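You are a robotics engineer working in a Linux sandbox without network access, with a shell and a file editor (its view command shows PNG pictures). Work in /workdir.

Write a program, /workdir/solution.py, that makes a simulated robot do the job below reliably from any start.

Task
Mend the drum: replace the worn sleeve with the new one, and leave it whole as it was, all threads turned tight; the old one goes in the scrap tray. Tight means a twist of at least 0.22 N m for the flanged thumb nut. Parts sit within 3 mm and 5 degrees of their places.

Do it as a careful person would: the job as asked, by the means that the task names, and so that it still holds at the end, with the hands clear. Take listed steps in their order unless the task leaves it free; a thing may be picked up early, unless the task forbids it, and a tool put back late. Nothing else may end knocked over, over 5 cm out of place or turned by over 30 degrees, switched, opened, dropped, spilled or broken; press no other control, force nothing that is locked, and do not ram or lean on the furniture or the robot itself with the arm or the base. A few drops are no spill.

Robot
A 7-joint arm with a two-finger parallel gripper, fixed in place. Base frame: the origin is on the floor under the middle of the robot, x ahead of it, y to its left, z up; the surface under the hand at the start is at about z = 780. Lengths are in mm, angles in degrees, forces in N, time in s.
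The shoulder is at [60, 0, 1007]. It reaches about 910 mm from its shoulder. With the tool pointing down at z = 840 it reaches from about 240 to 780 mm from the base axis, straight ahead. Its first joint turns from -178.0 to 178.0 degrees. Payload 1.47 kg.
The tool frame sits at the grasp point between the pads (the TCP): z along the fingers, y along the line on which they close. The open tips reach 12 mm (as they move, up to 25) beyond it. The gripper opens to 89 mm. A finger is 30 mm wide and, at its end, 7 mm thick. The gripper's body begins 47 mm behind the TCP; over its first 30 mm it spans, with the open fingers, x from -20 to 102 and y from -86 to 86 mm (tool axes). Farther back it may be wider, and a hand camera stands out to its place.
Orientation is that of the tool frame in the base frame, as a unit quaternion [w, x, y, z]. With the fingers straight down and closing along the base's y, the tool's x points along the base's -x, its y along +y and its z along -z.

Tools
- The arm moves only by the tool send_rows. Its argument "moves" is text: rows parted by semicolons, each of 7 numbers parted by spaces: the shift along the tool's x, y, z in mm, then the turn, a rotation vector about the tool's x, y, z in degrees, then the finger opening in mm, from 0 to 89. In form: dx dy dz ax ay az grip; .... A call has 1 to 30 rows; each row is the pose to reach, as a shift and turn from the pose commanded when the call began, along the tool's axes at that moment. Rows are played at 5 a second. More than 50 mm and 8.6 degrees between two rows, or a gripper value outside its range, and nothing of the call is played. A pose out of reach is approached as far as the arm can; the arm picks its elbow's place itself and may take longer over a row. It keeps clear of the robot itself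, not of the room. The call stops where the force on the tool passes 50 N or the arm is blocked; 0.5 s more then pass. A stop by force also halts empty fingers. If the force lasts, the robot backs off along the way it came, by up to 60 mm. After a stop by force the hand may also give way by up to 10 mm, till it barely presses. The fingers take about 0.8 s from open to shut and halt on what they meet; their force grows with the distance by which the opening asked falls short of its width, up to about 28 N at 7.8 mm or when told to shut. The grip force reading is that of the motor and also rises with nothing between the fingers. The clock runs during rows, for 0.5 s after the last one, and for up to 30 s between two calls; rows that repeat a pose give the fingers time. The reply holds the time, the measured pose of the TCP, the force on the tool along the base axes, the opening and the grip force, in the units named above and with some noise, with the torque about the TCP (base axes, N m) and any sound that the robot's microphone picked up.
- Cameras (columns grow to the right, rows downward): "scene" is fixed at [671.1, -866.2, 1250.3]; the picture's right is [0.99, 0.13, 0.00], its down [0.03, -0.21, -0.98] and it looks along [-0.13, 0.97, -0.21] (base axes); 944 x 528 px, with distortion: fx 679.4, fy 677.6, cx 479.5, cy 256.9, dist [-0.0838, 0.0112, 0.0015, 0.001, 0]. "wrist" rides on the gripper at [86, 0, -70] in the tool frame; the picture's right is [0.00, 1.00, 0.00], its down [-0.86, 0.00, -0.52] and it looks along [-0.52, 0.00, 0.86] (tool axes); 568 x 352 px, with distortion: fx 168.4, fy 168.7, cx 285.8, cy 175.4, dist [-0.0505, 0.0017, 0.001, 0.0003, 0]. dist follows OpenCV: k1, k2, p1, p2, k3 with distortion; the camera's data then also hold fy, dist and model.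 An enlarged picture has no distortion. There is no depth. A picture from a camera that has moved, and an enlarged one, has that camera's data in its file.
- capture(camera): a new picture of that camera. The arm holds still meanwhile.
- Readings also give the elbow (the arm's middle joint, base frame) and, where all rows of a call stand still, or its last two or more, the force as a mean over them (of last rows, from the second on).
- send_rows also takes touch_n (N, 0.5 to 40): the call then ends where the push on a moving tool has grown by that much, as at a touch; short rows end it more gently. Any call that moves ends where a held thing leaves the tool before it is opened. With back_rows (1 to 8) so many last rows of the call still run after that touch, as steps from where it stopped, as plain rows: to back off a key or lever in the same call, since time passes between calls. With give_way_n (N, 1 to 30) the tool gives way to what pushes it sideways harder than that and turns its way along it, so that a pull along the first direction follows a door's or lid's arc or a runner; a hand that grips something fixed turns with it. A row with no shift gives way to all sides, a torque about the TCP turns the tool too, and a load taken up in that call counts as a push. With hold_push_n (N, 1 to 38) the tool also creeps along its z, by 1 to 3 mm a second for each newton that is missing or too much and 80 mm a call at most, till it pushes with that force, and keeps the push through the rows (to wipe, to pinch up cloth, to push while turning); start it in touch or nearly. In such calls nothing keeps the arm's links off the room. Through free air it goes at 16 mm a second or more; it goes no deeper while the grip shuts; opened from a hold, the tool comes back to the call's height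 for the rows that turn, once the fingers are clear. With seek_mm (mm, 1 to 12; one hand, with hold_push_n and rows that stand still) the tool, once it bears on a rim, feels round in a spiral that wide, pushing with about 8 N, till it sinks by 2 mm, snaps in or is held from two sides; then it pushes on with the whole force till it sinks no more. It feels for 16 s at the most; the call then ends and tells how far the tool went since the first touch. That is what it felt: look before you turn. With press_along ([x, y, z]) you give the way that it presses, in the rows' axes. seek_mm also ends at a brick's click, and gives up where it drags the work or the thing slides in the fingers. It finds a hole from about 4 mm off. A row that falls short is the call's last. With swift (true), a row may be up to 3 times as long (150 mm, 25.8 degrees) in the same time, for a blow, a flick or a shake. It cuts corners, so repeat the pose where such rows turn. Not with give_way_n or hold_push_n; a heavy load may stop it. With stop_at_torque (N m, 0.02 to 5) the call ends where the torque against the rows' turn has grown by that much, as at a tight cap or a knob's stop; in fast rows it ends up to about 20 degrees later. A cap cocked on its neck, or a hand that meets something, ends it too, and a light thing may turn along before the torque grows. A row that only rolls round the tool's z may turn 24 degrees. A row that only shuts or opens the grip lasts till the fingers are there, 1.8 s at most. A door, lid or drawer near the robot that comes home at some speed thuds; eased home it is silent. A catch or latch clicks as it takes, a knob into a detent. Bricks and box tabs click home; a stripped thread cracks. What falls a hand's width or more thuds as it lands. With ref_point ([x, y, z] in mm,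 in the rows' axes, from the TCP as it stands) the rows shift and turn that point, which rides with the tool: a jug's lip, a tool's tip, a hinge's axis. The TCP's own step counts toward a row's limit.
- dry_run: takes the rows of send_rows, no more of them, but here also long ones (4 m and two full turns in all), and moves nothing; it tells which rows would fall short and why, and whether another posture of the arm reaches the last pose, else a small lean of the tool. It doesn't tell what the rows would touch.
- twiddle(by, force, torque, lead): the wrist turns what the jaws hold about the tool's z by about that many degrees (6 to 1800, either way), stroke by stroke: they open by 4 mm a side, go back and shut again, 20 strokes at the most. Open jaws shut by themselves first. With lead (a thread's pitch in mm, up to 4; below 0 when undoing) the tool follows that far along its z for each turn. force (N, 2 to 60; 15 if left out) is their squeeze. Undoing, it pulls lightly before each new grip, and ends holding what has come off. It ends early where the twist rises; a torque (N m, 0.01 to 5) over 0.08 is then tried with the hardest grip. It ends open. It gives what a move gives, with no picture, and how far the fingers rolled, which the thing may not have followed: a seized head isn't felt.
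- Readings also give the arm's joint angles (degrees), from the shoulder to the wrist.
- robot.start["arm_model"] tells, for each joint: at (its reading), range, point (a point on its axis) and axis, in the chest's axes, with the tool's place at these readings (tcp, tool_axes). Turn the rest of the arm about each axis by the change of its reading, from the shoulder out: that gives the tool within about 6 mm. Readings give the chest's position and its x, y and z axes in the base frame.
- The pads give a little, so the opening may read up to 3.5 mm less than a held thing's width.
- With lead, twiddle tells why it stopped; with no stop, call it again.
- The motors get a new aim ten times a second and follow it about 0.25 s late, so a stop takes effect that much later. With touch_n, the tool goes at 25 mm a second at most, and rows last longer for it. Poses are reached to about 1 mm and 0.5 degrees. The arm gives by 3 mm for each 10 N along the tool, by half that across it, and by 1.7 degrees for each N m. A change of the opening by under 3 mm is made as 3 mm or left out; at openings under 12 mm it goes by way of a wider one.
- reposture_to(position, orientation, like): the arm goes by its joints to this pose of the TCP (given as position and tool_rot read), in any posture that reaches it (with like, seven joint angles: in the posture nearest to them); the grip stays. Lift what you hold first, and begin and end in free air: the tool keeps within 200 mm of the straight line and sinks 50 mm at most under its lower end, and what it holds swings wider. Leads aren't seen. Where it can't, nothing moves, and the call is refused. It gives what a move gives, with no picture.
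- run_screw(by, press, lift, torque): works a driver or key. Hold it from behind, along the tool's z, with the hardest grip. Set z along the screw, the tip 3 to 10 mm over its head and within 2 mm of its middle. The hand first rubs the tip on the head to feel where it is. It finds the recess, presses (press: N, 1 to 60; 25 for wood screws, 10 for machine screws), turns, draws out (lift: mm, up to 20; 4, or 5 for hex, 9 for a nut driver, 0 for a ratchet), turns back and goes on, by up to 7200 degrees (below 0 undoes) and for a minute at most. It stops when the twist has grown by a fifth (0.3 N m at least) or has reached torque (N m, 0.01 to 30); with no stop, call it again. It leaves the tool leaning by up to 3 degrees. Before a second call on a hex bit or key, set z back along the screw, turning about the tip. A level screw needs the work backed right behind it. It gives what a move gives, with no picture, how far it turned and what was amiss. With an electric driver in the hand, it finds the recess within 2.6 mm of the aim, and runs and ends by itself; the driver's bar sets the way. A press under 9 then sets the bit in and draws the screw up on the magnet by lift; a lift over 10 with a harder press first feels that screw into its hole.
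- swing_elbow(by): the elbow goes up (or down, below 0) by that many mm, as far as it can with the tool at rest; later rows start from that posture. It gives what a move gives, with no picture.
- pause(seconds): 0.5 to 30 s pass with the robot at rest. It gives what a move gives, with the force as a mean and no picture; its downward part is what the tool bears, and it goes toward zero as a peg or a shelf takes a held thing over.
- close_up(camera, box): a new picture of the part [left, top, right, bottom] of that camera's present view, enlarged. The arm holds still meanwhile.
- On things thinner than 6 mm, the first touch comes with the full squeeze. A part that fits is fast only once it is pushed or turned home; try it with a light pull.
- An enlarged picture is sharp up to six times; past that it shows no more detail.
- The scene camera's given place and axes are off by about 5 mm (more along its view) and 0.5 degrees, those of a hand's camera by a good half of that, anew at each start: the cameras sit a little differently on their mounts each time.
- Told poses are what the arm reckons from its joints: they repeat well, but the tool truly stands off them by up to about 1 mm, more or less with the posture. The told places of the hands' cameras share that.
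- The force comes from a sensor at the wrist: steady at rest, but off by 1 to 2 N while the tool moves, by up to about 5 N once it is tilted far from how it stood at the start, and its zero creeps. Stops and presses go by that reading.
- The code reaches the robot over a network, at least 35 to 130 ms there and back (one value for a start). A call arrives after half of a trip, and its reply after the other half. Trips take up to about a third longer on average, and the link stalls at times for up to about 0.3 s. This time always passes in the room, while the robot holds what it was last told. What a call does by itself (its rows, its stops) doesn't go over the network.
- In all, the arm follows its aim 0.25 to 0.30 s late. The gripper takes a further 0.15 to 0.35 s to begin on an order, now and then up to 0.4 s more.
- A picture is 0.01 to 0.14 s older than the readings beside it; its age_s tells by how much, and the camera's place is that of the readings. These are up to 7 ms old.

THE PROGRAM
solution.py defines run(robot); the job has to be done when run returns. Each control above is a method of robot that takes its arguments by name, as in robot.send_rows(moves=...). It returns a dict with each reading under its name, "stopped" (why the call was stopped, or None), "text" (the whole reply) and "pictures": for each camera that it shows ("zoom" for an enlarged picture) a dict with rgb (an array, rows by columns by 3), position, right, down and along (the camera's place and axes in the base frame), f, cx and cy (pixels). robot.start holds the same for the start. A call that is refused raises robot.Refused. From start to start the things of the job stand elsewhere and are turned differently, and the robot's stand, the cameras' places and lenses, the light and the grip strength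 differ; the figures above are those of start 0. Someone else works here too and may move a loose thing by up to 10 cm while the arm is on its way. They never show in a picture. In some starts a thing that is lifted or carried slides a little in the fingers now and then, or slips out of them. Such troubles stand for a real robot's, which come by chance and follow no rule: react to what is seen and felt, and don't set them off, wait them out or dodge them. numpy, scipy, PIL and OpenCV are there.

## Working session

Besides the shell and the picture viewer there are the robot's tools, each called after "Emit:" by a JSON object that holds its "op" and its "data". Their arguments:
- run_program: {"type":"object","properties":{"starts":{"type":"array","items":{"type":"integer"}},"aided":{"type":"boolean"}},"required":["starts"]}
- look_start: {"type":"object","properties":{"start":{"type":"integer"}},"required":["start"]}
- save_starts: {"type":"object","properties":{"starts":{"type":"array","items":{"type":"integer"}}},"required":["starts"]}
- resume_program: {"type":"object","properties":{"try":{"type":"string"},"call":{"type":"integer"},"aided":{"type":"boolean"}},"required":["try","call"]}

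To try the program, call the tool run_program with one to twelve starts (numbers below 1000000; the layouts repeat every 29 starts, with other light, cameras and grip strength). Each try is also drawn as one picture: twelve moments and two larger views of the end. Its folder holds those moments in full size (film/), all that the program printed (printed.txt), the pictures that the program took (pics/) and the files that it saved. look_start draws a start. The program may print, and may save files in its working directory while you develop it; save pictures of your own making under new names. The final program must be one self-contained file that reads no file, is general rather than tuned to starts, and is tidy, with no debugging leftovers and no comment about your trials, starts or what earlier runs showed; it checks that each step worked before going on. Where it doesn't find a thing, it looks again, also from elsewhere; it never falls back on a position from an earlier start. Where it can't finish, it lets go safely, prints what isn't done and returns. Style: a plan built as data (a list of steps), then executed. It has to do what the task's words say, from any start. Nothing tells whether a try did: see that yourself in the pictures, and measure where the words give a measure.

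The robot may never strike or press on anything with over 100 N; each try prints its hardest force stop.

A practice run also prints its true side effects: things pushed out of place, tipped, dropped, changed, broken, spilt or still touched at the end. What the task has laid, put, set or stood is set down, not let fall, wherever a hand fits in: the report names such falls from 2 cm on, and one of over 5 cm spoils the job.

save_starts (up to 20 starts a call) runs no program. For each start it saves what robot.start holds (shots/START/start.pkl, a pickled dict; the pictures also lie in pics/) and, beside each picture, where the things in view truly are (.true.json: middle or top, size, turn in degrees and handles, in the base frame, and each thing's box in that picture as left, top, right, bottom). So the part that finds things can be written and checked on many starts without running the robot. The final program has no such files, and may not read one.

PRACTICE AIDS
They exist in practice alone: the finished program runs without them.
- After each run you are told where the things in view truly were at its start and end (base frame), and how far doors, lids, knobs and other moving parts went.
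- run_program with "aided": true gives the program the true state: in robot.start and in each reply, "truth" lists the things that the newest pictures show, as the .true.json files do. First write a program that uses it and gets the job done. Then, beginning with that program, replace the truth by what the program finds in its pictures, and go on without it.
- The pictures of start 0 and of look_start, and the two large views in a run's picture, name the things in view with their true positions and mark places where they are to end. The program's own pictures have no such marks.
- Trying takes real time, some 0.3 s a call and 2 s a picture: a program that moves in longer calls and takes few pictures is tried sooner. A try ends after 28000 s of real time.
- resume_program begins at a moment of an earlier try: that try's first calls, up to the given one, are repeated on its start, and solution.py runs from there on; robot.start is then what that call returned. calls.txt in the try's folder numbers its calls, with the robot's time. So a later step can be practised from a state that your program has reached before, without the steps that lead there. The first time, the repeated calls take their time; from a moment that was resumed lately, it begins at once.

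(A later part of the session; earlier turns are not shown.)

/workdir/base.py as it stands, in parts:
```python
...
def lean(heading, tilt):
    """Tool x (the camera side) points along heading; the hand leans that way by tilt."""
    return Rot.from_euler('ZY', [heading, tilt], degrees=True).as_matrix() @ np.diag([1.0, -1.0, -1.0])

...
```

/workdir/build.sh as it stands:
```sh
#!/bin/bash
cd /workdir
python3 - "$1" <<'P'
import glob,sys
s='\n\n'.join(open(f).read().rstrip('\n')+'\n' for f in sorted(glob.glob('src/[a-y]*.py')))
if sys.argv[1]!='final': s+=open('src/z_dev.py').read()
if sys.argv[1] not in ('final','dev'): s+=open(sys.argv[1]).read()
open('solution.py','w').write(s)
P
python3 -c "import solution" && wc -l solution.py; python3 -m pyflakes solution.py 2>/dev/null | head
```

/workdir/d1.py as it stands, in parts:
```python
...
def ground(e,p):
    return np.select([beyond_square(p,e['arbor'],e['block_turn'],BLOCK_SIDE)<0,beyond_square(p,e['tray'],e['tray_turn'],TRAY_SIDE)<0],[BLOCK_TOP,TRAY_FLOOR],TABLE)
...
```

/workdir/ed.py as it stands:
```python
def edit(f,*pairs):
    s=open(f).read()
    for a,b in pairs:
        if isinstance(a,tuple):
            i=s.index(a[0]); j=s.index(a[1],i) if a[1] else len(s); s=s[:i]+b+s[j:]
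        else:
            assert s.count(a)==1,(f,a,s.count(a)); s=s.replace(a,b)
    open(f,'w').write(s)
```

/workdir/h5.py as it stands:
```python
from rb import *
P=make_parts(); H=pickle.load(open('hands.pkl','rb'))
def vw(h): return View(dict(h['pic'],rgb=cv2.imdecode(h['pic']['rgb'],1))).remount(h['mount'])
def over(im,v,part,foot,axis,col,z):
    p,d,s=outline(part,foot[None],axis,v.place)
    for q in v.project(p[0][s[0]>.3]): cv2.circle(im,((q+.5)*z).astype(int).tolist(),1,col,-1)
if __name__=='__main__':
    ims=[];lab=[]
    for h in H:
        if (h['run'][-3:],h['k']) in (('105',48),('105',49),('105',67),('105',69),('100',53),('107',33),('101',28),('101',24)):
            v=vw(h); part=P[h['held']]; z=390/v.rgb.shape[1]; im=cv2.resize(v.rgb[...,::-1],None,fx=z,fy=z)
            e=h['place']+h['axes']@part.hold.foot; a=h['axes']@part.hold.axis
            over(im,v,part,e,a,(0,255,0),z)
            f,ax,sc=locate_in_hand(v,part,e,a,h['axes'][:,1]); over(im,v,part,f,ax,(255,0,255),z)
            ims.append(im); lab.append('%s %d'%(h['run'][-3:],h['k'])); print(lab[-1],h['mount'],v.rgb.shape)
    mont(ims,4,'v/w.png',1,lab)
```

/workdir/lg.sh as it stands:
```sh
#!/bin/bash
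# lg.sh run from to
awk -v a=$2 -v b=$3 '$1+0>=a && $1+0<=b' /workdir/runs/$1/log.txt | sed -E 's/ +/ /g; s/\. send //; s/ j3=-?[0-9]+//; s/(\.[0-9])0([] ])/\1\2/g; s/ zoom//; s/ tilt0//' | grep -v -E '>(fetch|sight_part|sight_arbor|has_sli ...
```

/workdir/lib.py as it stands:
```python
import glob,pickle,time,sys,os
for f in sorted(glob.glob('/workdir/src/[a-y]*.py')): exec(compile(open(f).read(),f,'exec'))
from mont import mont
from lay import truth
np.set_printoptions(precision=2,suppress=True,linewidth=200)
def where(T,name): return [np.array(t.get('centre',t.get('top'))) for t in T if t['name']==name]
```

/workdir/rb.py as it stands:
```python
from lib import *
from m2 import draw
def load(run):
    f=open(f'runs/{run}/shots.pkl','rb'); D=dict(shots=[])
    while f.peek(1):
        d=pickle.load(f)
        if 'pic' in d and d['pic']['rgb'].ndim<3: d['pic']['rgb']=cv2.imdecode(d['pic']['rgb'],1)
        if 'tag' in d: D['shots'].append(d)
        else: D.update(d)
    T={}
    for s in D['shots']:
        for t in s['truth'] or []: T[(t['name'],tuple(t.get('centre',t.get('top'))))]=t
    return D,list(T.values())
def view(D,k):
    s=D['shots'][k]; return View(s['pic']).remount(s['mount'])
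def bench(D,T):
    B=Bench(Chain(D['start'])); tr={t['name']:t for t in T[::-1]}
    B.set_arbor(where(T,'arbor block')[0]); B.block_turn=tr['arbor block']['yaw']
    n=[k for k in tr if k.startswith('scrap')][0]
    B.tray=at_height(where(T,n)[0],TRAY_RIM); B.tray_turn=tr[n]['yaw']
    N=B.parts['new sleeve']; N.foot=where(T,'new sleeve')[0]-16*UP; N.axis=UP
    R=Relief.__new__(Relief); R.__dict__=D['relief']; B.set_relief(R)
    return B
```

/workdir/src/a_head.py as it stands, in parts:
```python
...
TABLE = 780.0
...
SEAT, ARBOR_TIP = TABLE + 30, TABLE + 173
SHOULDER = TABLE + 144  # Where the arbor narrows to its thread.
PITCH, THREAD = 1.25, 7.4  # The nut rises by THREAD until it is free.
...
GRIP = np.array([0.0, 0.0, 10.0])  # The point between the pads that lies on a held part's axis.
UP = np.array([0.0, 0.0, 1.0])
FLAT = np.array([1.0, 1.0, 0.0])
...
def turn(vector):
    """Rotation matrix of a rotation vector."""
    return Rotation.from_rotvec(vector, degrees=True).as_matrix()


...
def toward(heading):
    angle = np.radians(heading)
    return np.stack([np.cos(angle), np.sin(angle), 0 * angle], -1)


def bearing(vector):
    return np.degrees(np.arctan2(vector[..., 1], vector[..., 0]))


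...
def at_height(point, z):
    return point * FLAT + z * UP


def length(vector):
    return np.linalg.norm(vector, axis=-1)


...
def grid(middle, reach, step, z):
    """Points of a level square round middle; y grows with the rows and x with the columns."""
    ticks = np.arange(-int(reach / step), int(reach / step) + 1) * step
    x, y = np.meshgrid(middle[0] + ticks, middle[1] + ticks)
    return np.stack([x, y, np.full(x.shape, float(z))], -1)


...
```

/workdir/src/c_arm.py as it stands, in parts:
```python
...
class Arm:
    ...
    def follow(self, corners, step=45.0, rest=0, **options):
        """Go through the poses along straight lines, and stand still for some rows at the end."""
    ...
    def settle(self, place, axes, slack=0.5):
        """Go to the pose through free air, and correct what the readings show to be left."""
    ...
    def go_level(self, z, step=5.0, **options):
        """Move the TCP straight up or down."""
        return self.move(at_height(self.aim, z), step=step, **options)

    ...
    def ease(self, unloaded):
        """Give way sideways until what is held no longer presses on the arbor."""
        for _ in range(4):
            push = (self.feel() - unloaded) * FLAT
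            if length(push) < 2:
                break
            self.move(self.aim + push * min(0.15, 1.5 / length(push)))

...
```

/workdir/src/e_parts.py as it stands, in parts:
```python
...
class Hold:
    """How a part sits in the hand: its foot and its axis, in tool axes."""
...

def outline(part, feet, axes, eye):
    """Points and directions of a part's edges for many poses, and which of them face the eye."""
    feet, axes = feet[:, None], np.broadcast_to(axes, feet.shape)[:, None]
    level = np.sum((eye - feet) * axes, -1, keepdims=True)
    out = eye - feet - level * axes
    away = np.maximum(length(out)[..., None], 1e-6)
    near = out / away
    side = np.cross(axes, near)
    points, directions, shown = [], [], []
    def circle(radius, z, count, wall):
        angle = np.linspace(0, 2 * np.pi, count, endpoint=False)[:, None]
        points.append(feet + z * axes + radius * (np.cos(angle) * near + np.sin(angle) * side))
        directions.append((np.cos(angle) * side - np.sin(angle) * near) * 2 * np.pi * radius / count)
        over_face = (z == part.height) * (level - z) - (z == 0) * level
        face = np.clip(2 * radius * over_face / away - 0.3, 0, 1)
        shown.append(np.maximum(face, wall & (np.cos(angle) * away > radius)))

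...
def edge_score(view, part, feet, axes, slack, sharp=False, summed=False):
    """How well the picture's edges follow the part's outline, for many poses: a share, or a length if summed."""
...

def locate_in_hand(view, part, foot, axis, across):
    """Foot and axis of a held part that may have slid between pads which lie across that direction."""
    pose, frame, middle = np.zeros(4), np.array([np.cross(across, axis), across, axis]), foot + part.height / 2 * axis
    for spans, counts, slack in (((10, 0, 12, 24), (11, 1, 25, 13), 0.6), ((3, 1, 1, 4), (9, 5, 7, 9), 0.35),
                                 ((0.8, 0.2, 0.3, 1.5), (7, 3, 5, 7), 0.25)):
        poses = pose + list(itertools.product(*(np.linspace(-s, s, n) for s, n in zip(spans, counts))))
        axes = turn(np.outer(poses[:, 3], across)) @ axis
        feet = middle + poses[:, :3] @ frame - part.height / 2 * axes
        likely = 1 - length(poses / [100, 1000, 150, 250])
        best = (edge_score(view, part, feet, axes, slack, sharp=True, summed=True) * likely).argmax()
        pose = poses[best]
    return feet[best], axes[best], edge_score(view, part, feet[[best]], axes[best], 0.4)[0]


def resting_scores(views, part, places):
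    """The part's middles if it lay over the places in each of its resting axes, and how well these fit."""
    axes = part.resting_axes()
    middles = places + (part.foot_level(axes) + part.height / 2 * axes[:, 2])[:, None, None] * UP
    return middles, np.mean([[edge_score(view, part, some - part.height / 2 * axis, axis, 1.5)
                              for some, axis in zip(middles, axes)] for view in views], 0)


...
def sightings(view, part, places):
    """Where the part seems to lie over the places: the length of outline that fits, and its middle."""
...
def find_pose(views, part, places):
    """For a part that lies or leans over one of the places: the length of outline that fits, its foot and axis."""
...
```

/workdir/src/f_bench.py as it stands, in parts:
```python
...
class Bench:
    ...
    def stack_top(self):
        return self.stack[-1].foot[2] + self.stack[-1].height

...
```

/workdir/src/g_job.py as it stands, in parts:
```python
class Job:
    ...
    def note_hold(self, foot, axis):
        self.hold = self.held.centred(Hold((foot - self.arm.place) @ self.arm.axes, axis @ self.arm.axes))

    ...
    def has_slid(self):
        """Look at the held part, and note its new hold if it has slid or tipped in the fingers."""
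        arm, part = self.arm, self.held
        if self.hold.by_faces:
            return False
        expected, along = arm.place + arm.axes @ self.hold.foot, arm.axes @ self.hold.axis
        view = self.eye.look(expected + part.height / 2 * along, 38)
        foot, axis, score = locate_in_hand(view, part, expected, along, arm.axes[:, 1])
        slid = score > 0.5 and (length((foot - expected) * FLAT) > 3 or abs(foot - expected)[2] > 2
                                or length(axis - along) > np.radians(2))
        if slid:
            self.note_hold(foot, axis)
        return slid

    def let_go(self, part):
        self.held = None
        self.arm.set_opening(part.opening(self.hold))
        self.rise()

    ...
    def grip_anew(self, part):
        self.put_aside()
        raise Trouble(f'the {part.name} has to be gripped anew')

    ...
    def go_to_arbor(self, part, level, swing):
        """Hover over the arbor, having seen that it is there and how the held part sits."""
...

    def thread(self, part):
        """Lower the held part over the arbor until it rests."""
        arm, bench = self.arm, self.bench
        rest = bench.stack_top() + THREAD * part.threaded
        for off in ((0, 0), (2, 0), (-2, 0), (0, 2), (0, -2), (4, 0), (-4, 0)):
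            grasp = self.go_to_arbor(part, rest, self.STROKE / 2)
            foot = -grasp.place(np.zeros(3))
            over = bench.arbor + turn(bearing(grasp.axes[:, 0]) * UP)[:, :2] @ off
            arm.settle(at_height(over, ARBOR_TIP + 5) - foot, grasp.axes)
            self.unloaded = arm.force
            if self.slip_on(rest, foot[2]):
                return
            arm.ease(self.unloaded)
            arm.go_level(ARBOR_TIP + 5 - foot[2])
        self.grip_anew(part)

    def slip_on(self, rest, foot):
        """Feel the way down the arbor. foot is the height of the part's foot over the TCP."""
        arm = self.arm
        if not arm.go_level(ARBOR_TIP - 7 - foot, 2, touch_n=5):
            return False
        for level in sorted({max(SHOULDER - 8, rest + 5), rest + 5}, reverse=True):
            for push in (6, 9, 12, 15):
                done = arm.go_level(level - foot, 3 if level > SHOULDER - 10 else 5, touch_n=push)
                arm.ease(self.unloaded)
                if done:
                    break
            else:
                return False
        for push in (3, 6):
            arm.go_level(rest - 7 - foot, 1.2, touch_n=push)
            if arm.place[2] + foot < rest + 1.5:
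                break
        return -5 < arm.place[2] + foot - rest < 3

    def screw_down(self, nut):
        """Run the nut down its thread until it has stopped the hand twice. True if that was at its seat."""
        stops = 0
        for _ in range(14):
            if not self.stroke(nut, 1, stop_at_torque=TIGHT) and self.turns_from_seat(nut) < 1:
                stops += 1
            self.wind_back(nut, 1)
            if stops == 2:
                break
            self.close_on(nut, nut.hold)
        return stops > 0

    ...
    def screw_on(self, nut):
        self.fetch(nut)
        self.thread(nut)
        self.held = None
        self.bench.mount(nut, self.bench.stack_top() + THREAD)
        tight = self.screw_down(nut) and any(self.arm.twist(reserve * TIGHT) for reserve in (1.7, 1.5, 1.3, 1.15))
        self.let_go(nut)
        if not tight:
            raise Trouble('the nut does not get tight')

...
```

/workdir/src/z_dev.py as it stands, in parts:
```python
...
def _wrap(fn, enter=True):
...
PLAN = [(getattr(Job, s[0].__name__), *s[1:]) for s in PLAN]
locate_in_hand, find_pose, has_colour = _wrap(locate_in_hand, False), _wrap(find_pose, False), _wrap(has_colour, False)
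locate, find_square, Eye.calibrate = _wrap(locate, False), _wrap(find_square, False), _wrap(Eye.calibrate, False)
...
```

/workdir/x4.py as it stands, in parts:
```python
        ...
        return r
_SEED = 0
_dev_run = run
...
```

View /workdir/v/w.png

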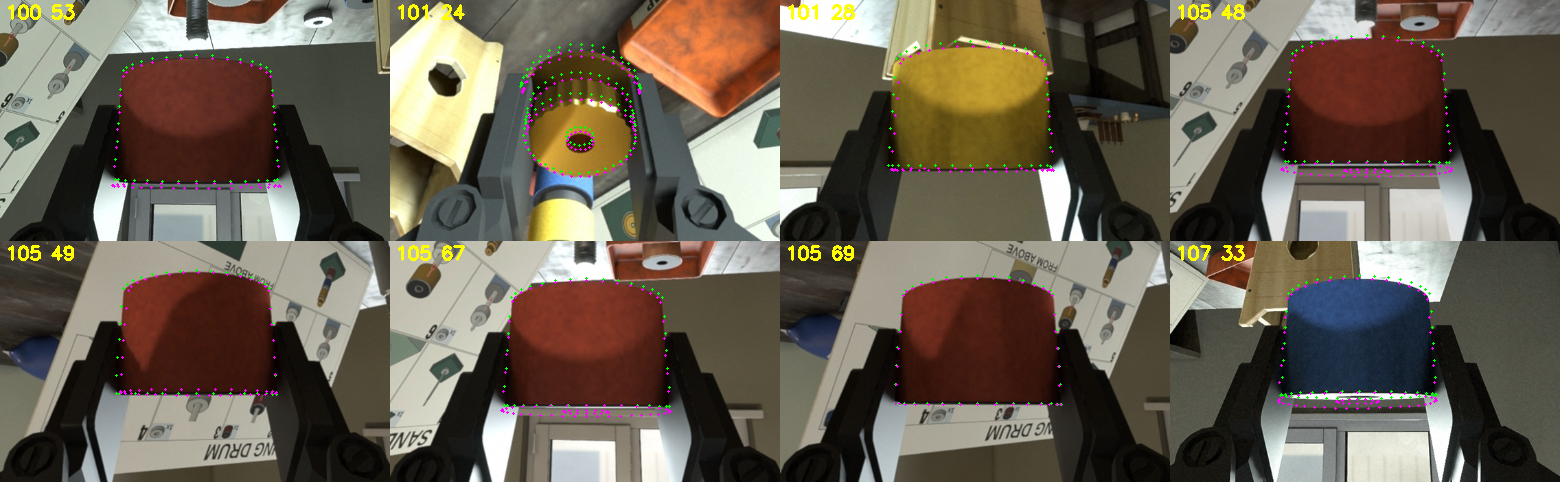

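```bash
cd /workdir && cat > h6.py <<'E'
from h5 import *
rng=np.random.default_rng(0)
def local(v,part,e,a,across,span=1.5):
    fr=np.array([np.cross(across,a),across,a])
    feet=e+np.array(list(itertools.product(*[np.linspace(-s,s,n) for s,n in((span,7),(1,5),(span,7))])))@fr
    s=edge_score(v,part,feet,a,0.3,sharp=True,summed=True); return s.max()
R=[]
for h in H:
    part=P[h['held']]; v=vw(h); ac=h['axes'][:,1]
    e=h['place']+h['axes']@part.hold.foot; a=h['axes']@part.hold.axis
    err=length(e+part.height/2*a-h['t']['centre'])
    if err>5: continue
    f,ax,sc=locate_in_hand(v,part,e,a,ac); best=edge_score(v,part,f[None],ax,0.3,sharp=True,summed=True)[0]
    row=[local(v,part,e,a,ac)/best]
    for sh,ti in ((4,0),(7,0),(0,6),(0,12)):
        th=rng.uniform(0,2*np.pi); a2=turn(ac*ti*rng.choice([-1,1]))@a
        g=h['place']+h['axes']@GRIP
        e2=e+sh*(np.cos(th)*a+np.sin(th)*np.cross(ac,a))+part.height/2*(a-a2)
        row.append(local(v,part,e2,a2,ac)/best)
    R.append((h['held'].split()[-1],err,best,*row))
for k in('sleeve','ring','nut'):
    A=np.array([r[1:] for r in R if r[0]==k]); print(k,len(A)); print(np.percentile(A,[0,3,10,50,90,100],axis=0))
E
python3 h6.py
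```

```text
sleeve 127
[[  0.23  84.29   0.48   0.01  -0.01   0.2    0.1 ]
 [  0.31  91.03   0.54   0.07   0.05   0.3    0.15]
 [  0.42  96.5    0.63   0.19   0.1    0.35   0.18]
 [  0.91 117.19   0.82   0.45   0.23   0.51   0.27]
 [  1.91 145.52   0.96   0.7    0.47   0.68   0.4 ]
 [  3.68 163.47   1.01   1.06   0.69   0.81   0.6 ]]
ring 49
[[  0.21 121.18   0.7   -0.01  -0.26   0.18  -0.05]
 [  0.31 128.25   0.79   0.02  -0.21   0.32  -0.04]
 [  0.37 131.52   0.91   0.07  -0.08   0.38   0.03]
 [  0.87 145.99   0.96   0.34   0.09   0.49   0.12]
 [  1.39 159.86   1.     0.89   0.63   0.61   0.28]
 [  2.89 168.28   1.03   0.97   0.82   0.81   0.47]]
nut 30
[[  0.28  90.53   0.74  -0.03   0.01   0.56   0.26]
 [  0.35  93.43   0.76   0.11   0.01   0.57   0.3 ]
 [  0.48  96.71   0.92   0.16   0.05   0.58   0.34]
 [  0.98 107.55   0.96   0.46   0.21   0.65   0.44]
 [  1.43 113.77   0.99   0.8    0.56   0.75   0.54]
 [  2.8  116.08   1.01   0.91   0.84   0.8    0.59]]
```

```bash
cd /workdir && cat > h7.py <<'E'
from h5 import *
import lib
src=open('src/e_parts.py').read()
old="face = np.clip(2 * radius * over_face / away - 0.3, 0, 1)"
G=[(h,vw(h)) for h in H if 'sleeve' in h['held']][::2]
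for new in ("face = np.clip(2 * radius * over_face / away - 0.3, 0, 1)","face = np.clip(radius * over_face / away / 2 - 0.4, 0, 1)","face = np.clip(radius * over_face / away / 4 - 0.4, 0, 1)"):
    s=src[src.index('def outline'):src.index('def resting_scores')].replace(old,new); exec(s,lib.__dict__)
    R=[]
    for h,v in G:
        part=P[h['held']]; ac=h['axes'][:,1]
        e=h['place']+h['axes']@part.hold.foot; a=h['axes']@part.hold.axis
        if length(e+part.height/2*a-h['t']['centre'])>5: continue
        f,ax,sc=lib.locate_in_hand(v,part,e,a,ac)
        hd=Hold((f-h['place'])@h['axes'],ax@h['axes']); d=(f+16*ax-h['t']['centre'])@h['axes']@lean(0,40).T
        R.append((hd.tilt-40,*d,sc))
    print(new); print(np.percentile(R,[0,5,25,50,75,95,100],axis=0).T,flush=True)
E
python3 h7.py
```

```text
face = np.clip(2 * radius * over_face / away - 0.3, 0, 1)
[[-9.   -4.5  -2.5  -1.   -0.5   1.    1.5 ]
 [-3.9  -2.77 -1.81 -1.25 -0.62  1.22  2.74]
 [-0.59 -0.53 -0.32  0.08  0.31  0.74  1.1 ]
 [-0.75 -0.56  0.13  0.6   1.32  2.8   4.08]
 [ 0.55  0.7   0.8   0.85  0.87  0.9   0.91]]
face = np.clip(radius * over_face / away / 2 - 0.4, 0, 1)
[[-9.   -6.95 -2.5  -1.    0.5   1.    1.5 ]
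 [-3.1  -2.42 -1.49 -1.05 -0.12  1.24  2.74]
 [-1.54 -0.53 -0.32 -0.01  0.33  0.73  1.1 ]
 [-0.75 -0.35  0.1   0.68  1.61  2.88  3.51]
 [ 0.62  0.7   0.8   0.84  0.87  0.9   0.92]]
face = np.clip(radius * over_face / away / 4 - 0.4, 0, 1)
[[-9.5  -3.5  -1.75 -0.5   0.5   1.    2.5 ]
 [-4.08 -2.42 -1.54 -1.06 -0.4   0.93  2.99]
 [-1.54 -0.53 -0.32 -0.05  0.33  0.57  1.1 ]
 [-1.36 -0.69  0.    0.62  1.24  2.28  3.82]
 [ 0.7   0.73  0.8   0.84  0.87  0.91  0.92]]
```

```bash
cd /workdir && sed -i 's|face = np.clip(2 \* radius \* over_face / away - 0.3, 0, 1)|face = np.clip(radius * over_face / away / 3 - 0.4, 0, 1)|' src/e_parts.py && sed -i 's/def local(v,part,e,a,across,span=1.5)/def local(v,part,e,a,across,span=2)/; s/((span,7),(1,5),(span,7))/((span,9),(1,5),(span,9))/' h6.py && python3 h6.py
```

```text
sleeve 127
[[  0.23  70.03   0.56   0.16   0.07   0.38   0.12]
 [  0.31  84.77   0.61   0.21   0.15   0.42   0.19]
 [  0.42  90.04   0.74   0.3    0.21   0.51   0.23]
 [  0.91 100.04   0.9    0.56   0.32   0.67   0.33]
 [  1.91 112.82   0.98   0.91   0.53   0.8    0.55]
 [  3.68 119.21   1.06   1.03   0.8    0.95   0.69]]
ring 49
[[  0.21  89.32   0.86  -0.12  -0.22   0.38  -0.07]
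 [  0.31  93.57   0.89  -0.03  -0.12   0.45   0.02]
 [  0.37 100.59   0.93   0.03  -0.02   0.51   0.07]
 [  0.87 113.01   0.97   0.69   0.11   0.63   0.23]
 [  1.39 124.15   1.     0.94   0.67   0.72   0.47]
 [  2.89 129.26   1.02   1.     0.89   0.91   0.64]]
nut 30
[[  0.28  90.27   0.76   0.16   0.03   0.58   0.25]
 [  0.35  93.02   0.78   0.16   0.07   0.58   0.32]
 [  0.48  94.73   0.91   0.21   0.15   0.6    0.34]
 [  0.98 107.44   0.95   0.64   0.24   0.67   0.45]
 [  1.43 113.47   1.     0.83   0.61   0.76   0.56]
 [  2.8  115.71   1.03   0.98   0.9    0.82   0.63]]
```

```bash
cd /workdir && grep -c "<slip_on False" runs/023*/log.txt | tr '\n' ' '; cat > t_.py <<'E'
from ed import edit
edit('src/e_parts.py',
(("def locate_in_hand","def resting_scores"),'''def slid_to(view, part, foot, axis, across):
    """Foot and axis of a held part if it has clearly slid between pads which lie across that direction, else None."""
    frame, middle = np.array([np.cross(across, axis), across, axis]), foot + part.height / 2 * axis

    def search(*stages):
        pose = np.zeros(4)
        for spans, counts, slack in stages:
            poses = pose + list(itertools.product(*(np.linspace(-s, s, n) for s, n in zip(spans, counts))))
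            axes = turn(np.outer(poses[:, 3], across)) @ axis
            feet = middle + poses[:, :3] @ frame - part.height / 2 * axes
            fits = edge_score(view, part, feet, axes, slack, sharp=True, summed=True)
            best = (fits * (1 - length(poses / [100, 1000, 150, 250]))).argmax()
            pose = poses[best]
        return fits[best], (feet[best], axes[best])

    unmoved = search(((2, 1, 2, 0), (9, 5, 9, 1), 0.3))[0]
    fit, found = search(((10, 0, 12, 24), (11, 1, 25, 13), 0.6), ((3, 1, 1, 4), (9, 5, 7, 9), 0.35),
                        ((0.8, 0.2, 0.3, 1.5), (7, 3, 5, 7), 0.3))
    return found if fit > 60 and unmoved < fit * (0.8 if part.threaded else 0.55) else None


'''))
edit('src/g_job.py',
(("        foot, axis, score = locate_in_hand","    def let_go"),'''        pose = slid_to(view, part, expected, along, arm.axes[:, 1])
        if pose:
            self.note_hold(*pose)
        return bool(pose)

'''),
("((0, 0), (2, 0), (-2, 0), (0, 2), (0, -2), (4, 0), (-4, 0)):","((0, 0), (2, 0), (-2, 0), (0, 2), (0, -2), (4, 0), (-4, 0))[:5 if part.threaded else 7]:"),
("(1.7, 1.5, 1.3, 1.15)","(1.5, 1.4, 1.3, 1.15)"))
edit('src/z_dev.py',("locate_in_hand, find_pose, has_colour = _wrap(locate_in_hand, False)","slid_to, find_pose, has_colour = _wrap(slid_to, False)"))
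E
python3 t_.py && ./build.sh dev && cat > d7.py <<'E'
from d1 import *
out={}
for i,e in enumerate(S):
    if not e['t'] or e['c'][2]<775: continue
    if e['t']['tilt'] in (0,180) and i%3: continue
    part=P[e['name']]; c=e['c']; V=[vw(s) for s in e['shots'][::-1]][:2]
    pl=grid(c+[2,1,0],12,3,TABLE).reshape(-1,3); pl[:,2]=ground(e,pl)
    f1=find_pose(V[:1],part,pl); f2=find_pose(V,part,pl); w=max([s[0] for s in sightings(V[1],part,pl)],default=0)
    print(i,e['name'][:6],e['t']['tilt'],'wide %d close %d both %d err %.1f'%(w,f1[0],f2[0],length(f2[1]+part.height/2*f2[2]-c)),flush=True)
E
timeout 550 python3 d7.py; grep -h -E "find_pose|sightings" runs/023*/log.txt | sed -E 's/ +/ /g' | cut -c1-140
```

```text
runs/023_start100/log.txt:0 runs/023_start101/log.txt:0 runs/023_start102/log.txt:0 runs/023_start103/log.txt:1 runs/023_start104/log.txt:0 runs/023_start105/log.txt:0 runs/023_start106/log.txt:0 runs/023_start107/log.txt:0 runs/023_start108/log.txt:1 runs/023_start109/log.txt:2 runs/023_start110/log.txt:0 runs/023_start111/log.txt:4 1651 solution.py
0 new sl 90 wide 80 close 137 both 104 err 1.3
2 yellow 90 wide 89 close 106 both 99 err 1.4
3 upper  0 wide 94 close 230 both 164 err 1.7
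9 yellow 90 wide 70 close 112 both 82 err 2.3
14 new sl 90 wide 88 close 122 both 97 err 2.4
15 nut 0 wide 125 close 169 both 143 err 1.1
20 worn s 90 wide 117 close 140 both 121 err 2.4
21 new sl 180 wide 89 close 222 both 169 err 1.4
22 nut 106 wide 69 close 149 both 111 err 1.8
23 yellow 90 wide 95 close 125 both 104 err 1.3
24 upper  0 wide 103 close 214 both 151 err 1.1
25 blue s 90 wide 96 close 121 both 90 err 1.4
36 nut 180 wide 121 close 184 both 155 err 0.7
42 new sl 0 wide 93 close 234 both 149 err 0.7
44 yellow 90 wide 117 close 160 both 136 err 0.9
45 upper  180 wide 116 close 211 both 167 err 0.2
46 blue s 18 wide 51 close 149 both 164 err 3.2
48 worn s 180 wide 99 close 237 both 144 err 1.6
49 new sl 90 wide 81 close 161 both 117 err 0.9
50 nut 106 wide 61 close 115 both 87 err 1.2
51 yellow 90 wide 128 close 168 both 141 err 1.0
52 upper  90 wide 69 close 107 both 85 err 2.3
53 blue s 90 wide 114 close 163 both 136 err 0.8
54 lower  0 wide 157 close 237 both 190 err 1.0
56 new sl 90 wide 88 close 133 both 104 err 1.0
57 nut 180 wide 131 close 192 both 156 err 0.3
 179.5 #105 sightings (132.94 [260.2 -502.1 789.9])
 190.2 #107 <find_pose nut (154.81 [260.2 -502.3 780.0] [0.00 0.00 1.00])
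 199.2 #110 <find_pose nut (141.46 [261.2 -501.9 780.0] [0.00 0.00 1.00])
 660.4 #335 sightings (131.60 [305.0 -602.4 796.0])
 666.4 #337 <find_pose new sleeve (206.11 [304.4 -603.6 780.0] [0.00 0.00 1.00])
 674.6 #340 <find_pose new sleeve (204.75 [304.5 -603.5 780.0] [0.00 0.00 1.00])
 584.0 #308 sightings (148.87 [348.0 366.3 786.0]) (69.36 [436.3 463.4 800.0]) (68.17 [383.6 213.1 800.0]) (48.86 [438.0 401.8 800.0]) (48.4
 591.6 #310 <find_pose upper ring (219.47 [348.6 366.0 780.0] [0.00 0.00 1.00])
 597.1 #312 <find_pose upper ring (176.41 [348.5 366.1 780.0] [0.00 0.00 1.00])
 693.1 #374 sightings (138.91 [622.0 -26.2 796.0])
 698.6 #376 <find_pose yellow sleeve (212.49 [621.4 -27.4 780.0] [0.00 0.00 1.00])
 706.0 #379 <find_pose yellow sleeve (195.36 [621.1 -27.2 780.0] [0.00 0.00 1.00])
 626.6 #322 sightings (150.09 [349.0 368.6 786.0]) (59.24 [409.9 250.6 800.0]) (50.30 [368.7 511.4 800.0]) (54.22 [448.8 496.2 804.0])
 633.9 #324 <find_pose upper ring (195.03 [349.6 368.5 780.0] [0.00 0.00 1.00])
 641.9 #327 <find_pose upper ring (166.53 [349.6 368.7 780.0] [0.00 0.00 1.00])
 613.9 #310 sightings (101.37 [363.7 282.0 786.0]) (53.43 [286.0 167.4 800.0]) (59.10 [326.0 432.9 800.0]) (52.83 [531.0 202.8 800.0])
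 621.0 #312 <find_pose upper ring (173.77 [364.4 281.4 780.0] [0.00 0.00 1.00])
 626.5 #314 <find_pose upper ring (184.27 [364.6 281.2 780.0] [0.00 0.00 1.00])
 517.9 #280 sightings (120.84 [396.3 555.1 796.0])
 526.6 #284 <find_pose blue sleeve (223.71 [397.0 555.8 780.0] [0.00 0.00 1.00])
 534.4 #287 <find_pose blue sleeve (205.73 [397.3 555.8 780.0] [0.00 0.00 1.00])
```

```bash
cd /workdir && for s in 103 108 109 111; do echo "== $s"; grep -n -B9 "<slip_on False" runs/023_start$s/log.txt | sed -E 's/^[0-9]+[-:]//; s/ +/ /g; s/\. send //; s/ j3=-?[0-9]+//' | grep -E "PIC.*hand|touch|slip_on|H[0-9]" | grep -v "arbor block" | cut -c1-140; done
```

```text
== 103
 476.1 #240 4 touch=12 [310.3 -604.8 962.1] F [0.2 1.6 -0.2] T0.02 w48.1 in row 4: touch
 479.2 #242 4 touch=15 [310.5 -604.0 961.1] F [0.1 2.3 -1.2] T0.01 w48.1 in row 4: touch
 484.6 #247 <slip_on False
== 108
 713.6 #365 4 touch=12 [403.2 515.5 962.3] F [1.1 -0.4 -0.3] T0.02 w45.9 in row 4: touch
 716.5 #367 4 touch=15 [403.4 514.6 961.1] F [0.0 -2.8 -0.9] T0.02 w45.9 in row 4: touch
 721.6 #372 <slip_on False
== 109
 777.7 #424 <go_to_arbor nut G([104.0 -664.5 780.0]H0.1/21.2/-0.0 h49/t-0 room0 c0)
 783.1 #428 >slip_on 937.40 -31.20
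 785.1 #429 7 touch=5 [103.8 -665.1 982.3] F [-0.6 0.6 -2.3] T0.02 w33.6 in row 7: touch
 785.1 #429 <slip_on False
 794.5 #439 <go_to_arbor nut G([104.6 -664.9 780.0]H0.1/21.2/-0.0 h49/t-0 room0 c0)
 799.9 #443 >slip_on 937.40 -31.20
 801.7 #444 7 touch=5 [105.9 -662.4 984.3] F [0.30 0.80 -0.20] T0.01 w33.6 in row 6: touch
 801.7 #444 <slip_on False
== 111
 594.8 #323 4 touch=12 [565.9 121.7 963.4] F [-0.10 0.30 0.70] T0.03 w45.8 in row 4: touch
 601.5 #329 4 touch=15 [565.7 121.9 963.3] F [-0.60 0.30 0.40] T0.00 w45.8 in row 4: touch
 602.6 #330 <slip_on False
 630.2 #353 4 touch=15 [566.3 121.5 963.8] F [-1.0 2.1 1.1] T0.01 w45.8 in row 4: touch
 635.2 #358 <slip_on False
 647.7 #369 7 touch=5 [566.4 123.9 984.0] F [0.40 0.10 -0.10] T0.03 w45.8 
 650.3 #370 11 touch=6 [566.5 123.4 963.5] F [-0.20 -0.60 -0.10] T0.03 w45.8 in row 10: touch
 652.8 #372 4 touch=9 [566.6 123.4 963.6] F [0.00 -0.10 -0.10] T0.02 w45.8 in row 4: touch
 655.5 #374 4 touch=12 [566.4 123.3 963.4] F [-0.50 -0.30 0.10] T-0.02 w45.8 in row 4: touch
 658.3 #376 4 touch=15 [566.0 123.3 962.8] F [-0.40 -0.40 -0.60] T0.04 w45.8 in row 4: touch
 659.5 #377 <slip_on False
 664.8 #383 <go_to_arbor blue sleeve G([566.5 130.7 854.0]H37.8/29.4/2.7 h-91/t38 room54 c12)
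 670.0 #387 >slip_on 854.00 -37.32
 671.8 #388 7 touch=5 [568.7 121.8 988.6] F [0.10 0.30 -0.50] T0.01 w45.8 in row 6: touch
 671.8 #388 <slip_on False
```

```bash
cd /workdir && ./lg.sh 023_start111 575 705 135 | grep -v " 3 \[" ; ./lg.sh 023_start103 455 505 135
```

```text
 576.2 #308 <locate lower ring ([566.6 130.6 842.0] 0.73)
 576.2 #309 PIC 62 blue sleeve [565.0, 129.0, 983.0] tilt1 hand[7.8 0.3 21.7]
 576.2 #309 <locate_in_hand blue sleeve ([565.2 130.2 967.3] [-0.01 -0.0 1.0] 0.86)
 576.2 #309 <has_slid False
 581.3 #313 >slip_on 854.0 -37.32
 583.3 #314 7 touch=5 [566.6 121.6 983.4] F [0.1 0.2 -0.7] T0.0 w45.8 
 585.9 #315 11 touch=6 [566.3 122.0 963.7] F [-0.1 0.5 0.2] T0.02 w45.8 in row 10: touch
 588.3 #317 4 touch=9 [566.0 121.8 963.7] F [-0.7 0.4 0.9] T0.03 w45.8 in row 4: touch
 590.2 #319 1 [566.2 121.7 963.7] F [-1.0 1.8 0.3] T0.03 w45.8 
 592.2 #321 1 [566.1 121.7 963.7] F [-0.2 1.0 0.4] T0.03 w45.8 
 594.8 #323 4 touch=12 [565.9 121.7 963.4] F [-0.1 0.3 0.7] T0.03 w45.8 in row 4: touch
 596.7 #325 1 [566.0 121.9 963.5] F [-1.1 1.7 0.8] T0.04 w45.8 
 598.7 #327 1 [565.9 121.9 963.6] F [-0.2 1.1 0.7] T0.03 w45.8 
 601.5 #329 4 touch=15 [565.7 121.9 963.3] F [-0.6 0.3 0.4] T0.0 w45.8 in row 4: touch
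 602.6 #330 <slip_on False
 604.7 #332 1 [565.8 122.2 963.5] F [-0.1 1.2 0.5] T0.03 w45.8 
 607.8 #334 7 [565.6 121.9 994.7] F [-0.2 0.1 -0.7] T-0.03 w45.8 
 607.8 #334 >go_to_arbor blue sleeve 854.0 135.00
 607.8 #334 >hover G([566.6 130.6 854.0]H37.8/29.4/2.7 h-91/t38 room55 c12) drum
 608.9 #335 2 [566.0 122.1 1003.8] F [0.3 0.2 -0.7] T0.01 w45.8 
 610.0 #337 <locate lower ring ([566.7 130.8 842.0] 0.73)
 610.0 #338 PIC 64 blue sleeve [567.0, 129.0, 982.0] hand[7.2 0.3 21.5]
 610.0 #338 <locate_in_hand blue sleeve ([567.5 130.1 966.1] [0.0 0.0 1.0] 0.87)
 610.0 #338 <has_slid False
 614.0 #341 >slip_on 854.0 -37.32
 616.0 #342 7 touch=5 [566.4 120.1 984.0] F [0.7 2.2 0.3] T0.03 w45.8 
 618.5 #343 11 touch=6 [566.2 120.4 965.0] F [-0.2 1.4 0.9] T0.01 w45.8 in row 10: touch
 621.0 #345 4 touch=9 [566.4 120.5 965.0] F [-0.6 0.8 0.7] T-0.02 w45.8 in row 4: touch
 623.6 #347 4 touch=12 [566.0 120.5 964.8] F [-1.9 1.9 1.6] T0.04 w45.8 in row 4: touch
 625.5 #349 1 [566.1 120.7 965.0] F [-0.9 3.1 1.4] T0.0 w45.8 
 627.4 #351 1 [566.1 120.7 965.0] F [-0.1 1.4 1.0] T0.01 w45.8 
 630.2 #353 4 touch=15 [566.3 121.5 963.8] F [-1.0 2.1 1.1] T0.01 w45.8 in row 4: touch
 632.1 #355 1 [566.0 121.2 964.0] F [0.5 2.8 1.2] T0.0 w45.8 
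 634.1 #357 1 [566.0 121.2 964.0] F [0.0 1.5 0.9] T0.01 w45.8 
 635.2 #358 <slip_on False
 638.4 #360 7 [565.4 121.1 995.2] F [0.3 0.3 -0.7] T0.01 w45.8 
 638.4 #360 >go_to_arbor blue sleeve 854.0 135.00
 638.4 #360 >hover G([566.7 130.8 854.0]H37.8/29.4/2.7 h-91/t38 room55 c12) drum
 639.4 #361 2 [566.2 121.2 1003.8] F [0.5 0.4 -0.5] T0.03 w45.8 
 640.6 #363 <locate lower ring ([566.5 130.7 842.0] 0.72)
 640.6 #364 PIC 66 blue sleeve [566.0, 129.0, 982.0] hand[7.3 0.2 22.1]
 640.6 #364 <locate_in_hand blue sleeve ([566.2 129.9 966.4] [0.0 -0.01 1.0] 0.85)
 640.6 #364 <has_slid False
 645.8 #368 >slip_on 854.0 -37.32
 647.7 #369 7 touch=5 [566.4 123.9 984.0] F [0.4 0.1 -0.1] T0.03 w45.8 
 650.3 #370 11 touch=6 [566.5 123.4 963.5] F [-0.2 -0.6 -0.1] T0.03 w45.8 in row 10: touch
 652.8 #372 4 touch=9 [566.6 123.4 963.6] F [0.0 -0.1 -0.1] T0.02 w45.8 in row 4: touch
 655.5 #374 4 touch=12 [566.4 123.3 963.4] F [-0.5 -0.3 0.1] T-0.02 w45.8 in row 4: touch
 658.3 #376 4 touch=15 [566.0 123.3 962.8] F [-0.4 -0.4 -0.6] T0.04 w45.8 in row 4: touch
 659.5 #377 <slip_on False
 662.6 #379 7 [566.6 123.9 995.9] F [0.2 0.2 -0.6] T0.0 w45.8 
 662.6 #379 >go_to_arbor blue sleeve 854.0 135.00
 662.6 #379 >hover G([566.5 130.7 854.0]H37.8/29.4/2.7 h-91/t38 room54 c12) drum
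 663.6 #380 2 [566.4 124.2 1004.0] F [0.2 0.1 -0.6] T0.0 w45.8 
 664.8 #382 <locate lower ring ([566.5 130.4 842.0] 0.73)
 664.8 #383 PIC 68 blue sleeve [567.0, 130.0, 983.0] hand[7.4 -0.0 21.4]
 664.8 #383 <locate_in_hand blue sleeve ([567.0 131.0 967.1] [0.0 0.01 1.0] 0.85)
 664.8 #383 <has_slid False
 670.0 #387 >slip_on 854.0 -37.32
 671.8 #388 7 touch=5 [568.7 121.8 988.6] F [0.1 0.3 -0.5] T0.01 w45.8 in row 6: touch
 671.8 #388 <slip_on False
 674.0 #390 2 [568.5 121.9 995.8] F [0.3 0.3 -0.6] T0.01 w45.8 
 674.0 #390 >go_to_arbor blue sleeve 854.0 135.00
 674.0 #390 >hover G([566.5 130.4 854.0]H37.8/29.4/2.7 h-91/t38 room55 c12) drum
 675.0 #391 2 [567.8 121.4 1004.9] F [-0.3 0.4 -0.2] T-0.05 w45.8 
 676.1 #393 <locate lower ring ([566.5 130.7 842.0] 0.72)
 676.1 #394 PIC 70 blue sleeve [567.0, 128.0, 983.0] tilt1 hand[7.4 -0.5 21.2]
 676.1 #394 <locate_in_hand blue sleeve ([566.6 129.8 966.9] [-0.01 -0.01 1.0] 0.84)
 676.1 #394 <has_slid False
 680.2 #397 >slip_on 854.0 -37.32
 682.2 #398 7 touch=5 [564.7 122.0 983.5] F [0.0 0.3 -0.5] T-0.02 w45.8 
 685.0 #399 11 touch=6 [565.5 122.6 954.4] F [2.5 2.3 1.3] T-0.02 w45.8 
 686.9 #401 1 [565.5 122.6 954.3] F [2.4 2.2 1.0] T-0.03 w45.8 
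 688.9 #403 1 [565.5 122.6 954.2] F [2.4 2.2 0.9] T-0.04 w45.8 
 690.8 #405 1 [565.3 122.6 953.1] F [0.3 0.6 -0.6] T0.0 w45.8 
 694.9 #407 12 touch=6 [565.6 122.8 895.8] F [0.4 0.5 -0.4] T0.0 w45.8 
 698.1 #409 11 touch=3 [565.6 122.4 891.8] F [0.3 0.1 0.9] T-0.01 w45.8 in row 7: touch
 698.1 #409 <slip_on True
 698.1 #409 >let_go blue sleeve
 699.5 #410 1 [565.6 122.4 891.7] F [0.14 0.24 0.54] T0.01 w64.4 
 701.2 #411 6 [564.9 122.5 1003.9] F [0.1 0.5 0.0] T-0.01 w64.4 
 701.2 #412 <locate blue sleeve ([565.8 129.7 854.0] 0.80)
 701.2 #412 >fit upper ring
 701.2 #412 >pick_up upper ring
 701.2 #412 >hover G([421.7 60.5 780.0]H40.0/22.0/0.0 h-60/t40 room38 c17) upper ring
 703.4 #413 7 [423.9 54.7 1003.3] F [-0.2 0.7 0.5] T-0.01 w55.3 
 459.0 #227 21 [304.7 -611.2 1005.2] F [0.4 -0.1 -0.6] T-0.03 w48.1 
 460.3 #228 3 [310.7 -604.9 1002.4] F [0.0 0.1 -0.4] T0.01 w48.1 
 460.3 #229 <locate collar ([306.5 -611.7 804.0] 0.83)
 460.3 #230 PIC 45 new sleeve [307.0, -613.0, 982.0] tilt1 hand[6.5 0.5 21.3]
 460.3 #230 <locate_in_hand new sleeve ([306.1 -614.3 966.4] [0.0 0.02 1.0] 0.91)
 460.3 #230 <has_slid False
 462.1 #231 3 [310.2 -603.9 992.1] F [0.04 0.35 -0.52] T0.02 w48.1 
 463.4 #232 3 [309.9 -606.1 994.1] F [0.12 0.28 -0.4] T-0.01 w48.1 
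 464.6 #233 3 [310.1 -605.2 993.8] F [0.14 0.22 -0.63] T0.0 w48.1 
 465.9 #234 3 [310.0 -605.3 993.6] F [-0.03 0.24 -0.6] T0.01 w48.1 
 465.9 #234 >slip_on 810.0 -35.60
 467.9 #235 7 touch=5 [310.0 -605.2 981.7] F [0.2 0.2 -0.6] T0.0 w48.1 
 470.5 #236 11 touch=6 [309.9 -605.1 962.4] F [0.3 1.1 0.1] T0.0 w48.1 in row 10: touch
 471.7 #237 3 [309.9 -605.4 962.6] F [0.29 0.72 -0.08] T-0.01 w48.1 
 473.2 #238 4 touch=9 [310.2 -604.8 962.1] F [0.3 0.7 -0.3] T0.0 w48.1 in row 4: touch
 474.4 #239 3 [310.1 -605.2 962.5] F [0.22 0.83 0.04] T0.0 w48.1 
 476.1 #240 4 touch=12 [310.3 -604.8 962.1] F [0.2 1.6 -0.2] T0.02 w48.1 in row 4: touch
 477.3 #241 3 [310.1 -605.2 962.5] F [0.02 0.68 -0.04] T0.02 w48.1 
 479.2 #242 4 touch=15 [310.5 -604.0 961.1] F [0.1 2.3 -1.2] T0.01 w48.1 in row 4: touch
 480.4 #243 3 [310.4 -604.4 961.2] F [0.1 3.0 -1.6] T0.01 w48.1 
 481.3 #244 1 [310.4 -604.4 961.2] F [0.1 3.2 -1.7] T0.02 w48.1 
 482.5 #245 3 [310.4 -604.4 961.2] F [-0.0 3.2 -1.6] T0.02 w48.1 
 483.4 #246 1 [310.1 -605.0 962.7] F [0.1 0.4 -0.9] T0.01 w48.1 
 484.6 #247 3 [310.2 -604.7 962.0] F [0.06 0.34 -0.73] T0.01 w48.1 
 484.6 #247 <slip_on False
 485.9 #248 3 [310.2 -604.7 962.0] F [0.05 0.35 -0.76] T0.01 w48.1 
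 487.9 #249 7 [310.0 -605.0 995.2] F [0.1 0.4 -0.5] T0.0 w48.1 
 487.9 #249 >go_to_arbor new sleeve 810.0 135.00
 487.9 #249 >hover G([306.5 -611.7 810.0]H40.2/28.0/0.8 h62/t40 room43 c14) drum
 489.0 #250 2 [309.7 -604.9 1004.1] F [0.0 0.3 -0.6] T0.01 w48.1 
 490.2 #251 3 [309.5 -607.1 1004.9] F [-0.1 0.3 -0.5] T0.02 w48.1 
 490.2 #252 <locate collar ([306.4 -611.5 804.0] 0.83)
 490.2 #253 PIC 47 new sleeve [306.0, -615.0, 985.0] hand[6.3 0.6 20.8]
 490.2 #253 <locate_in_hand new sleeve ([303.9 -616.2 968.8] [0.0 0.01 1.0] 0.89)
 490.2 #253 H39.7/28.5/4.0
 490.2 #253 <has_slid True
 490.2 #253 >hover G([306.4 -611.5 810.0]H39.7/28.5/4.0 h42/t40 room44 c14) drum
 492.6 #254 5 [313.5 -605.9 1005.1] F [-0.1 0.6 -0.5] T0.04 w47.6 
 492.6 #255 <locate collar ([306.7 -611.7 804.0] 0.82)
 492.6 #256 PIC 49 new sleeve [307.0, -613.0, 984.0] tilt1 hand[6.1 1.0 22.4]
 492.6 #256 <locate_in_hand new sleeve ([306.0 -613.1 967.9] [-0.0 -0.01 1.0] 0.87)
 492.6 #256 <has_slid False
 494.5 #257 3 [315.5 -604.8 994.7] F [0.07 0.37 -0.64] T0.05 w47.6 
 495.7 #258 3 [315.7 -603.9 994.9] F [0.07 0.39 -0.54] T0.02 w47.6 
 496.9 #259 3 [316.0 -603.0 993.8] F [0.01 0.41 -0.61] T0.02 w47.6 
 498.2 #260 3 [316.0 -603.0 994.3] F [0.06 0.43 -0.7] T0.01 w47.6 
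 498.2 #260 >slip_on 810.0 -36.18
 500.2 #261 7 touch=5 [316.2 -603.7 981.9] F [0.0 0.4 -0.4] T0.03 w47.6 
 502.9 #262 11 touch=6 [315.3 -604.5 962.5] F [-1.2 -0.6 -0.4] T0.05 w47.6 in row 10: touch
 504.1 #263 3 [315.3 -604.3 962.9] F [-1.7 -0.9 0.1] T0.03 w47.6 
 505.0 #264 1 [315.3 -604.3 962.9] F [-1.8 -1.2 0.1] T0.02 w47.6 
```

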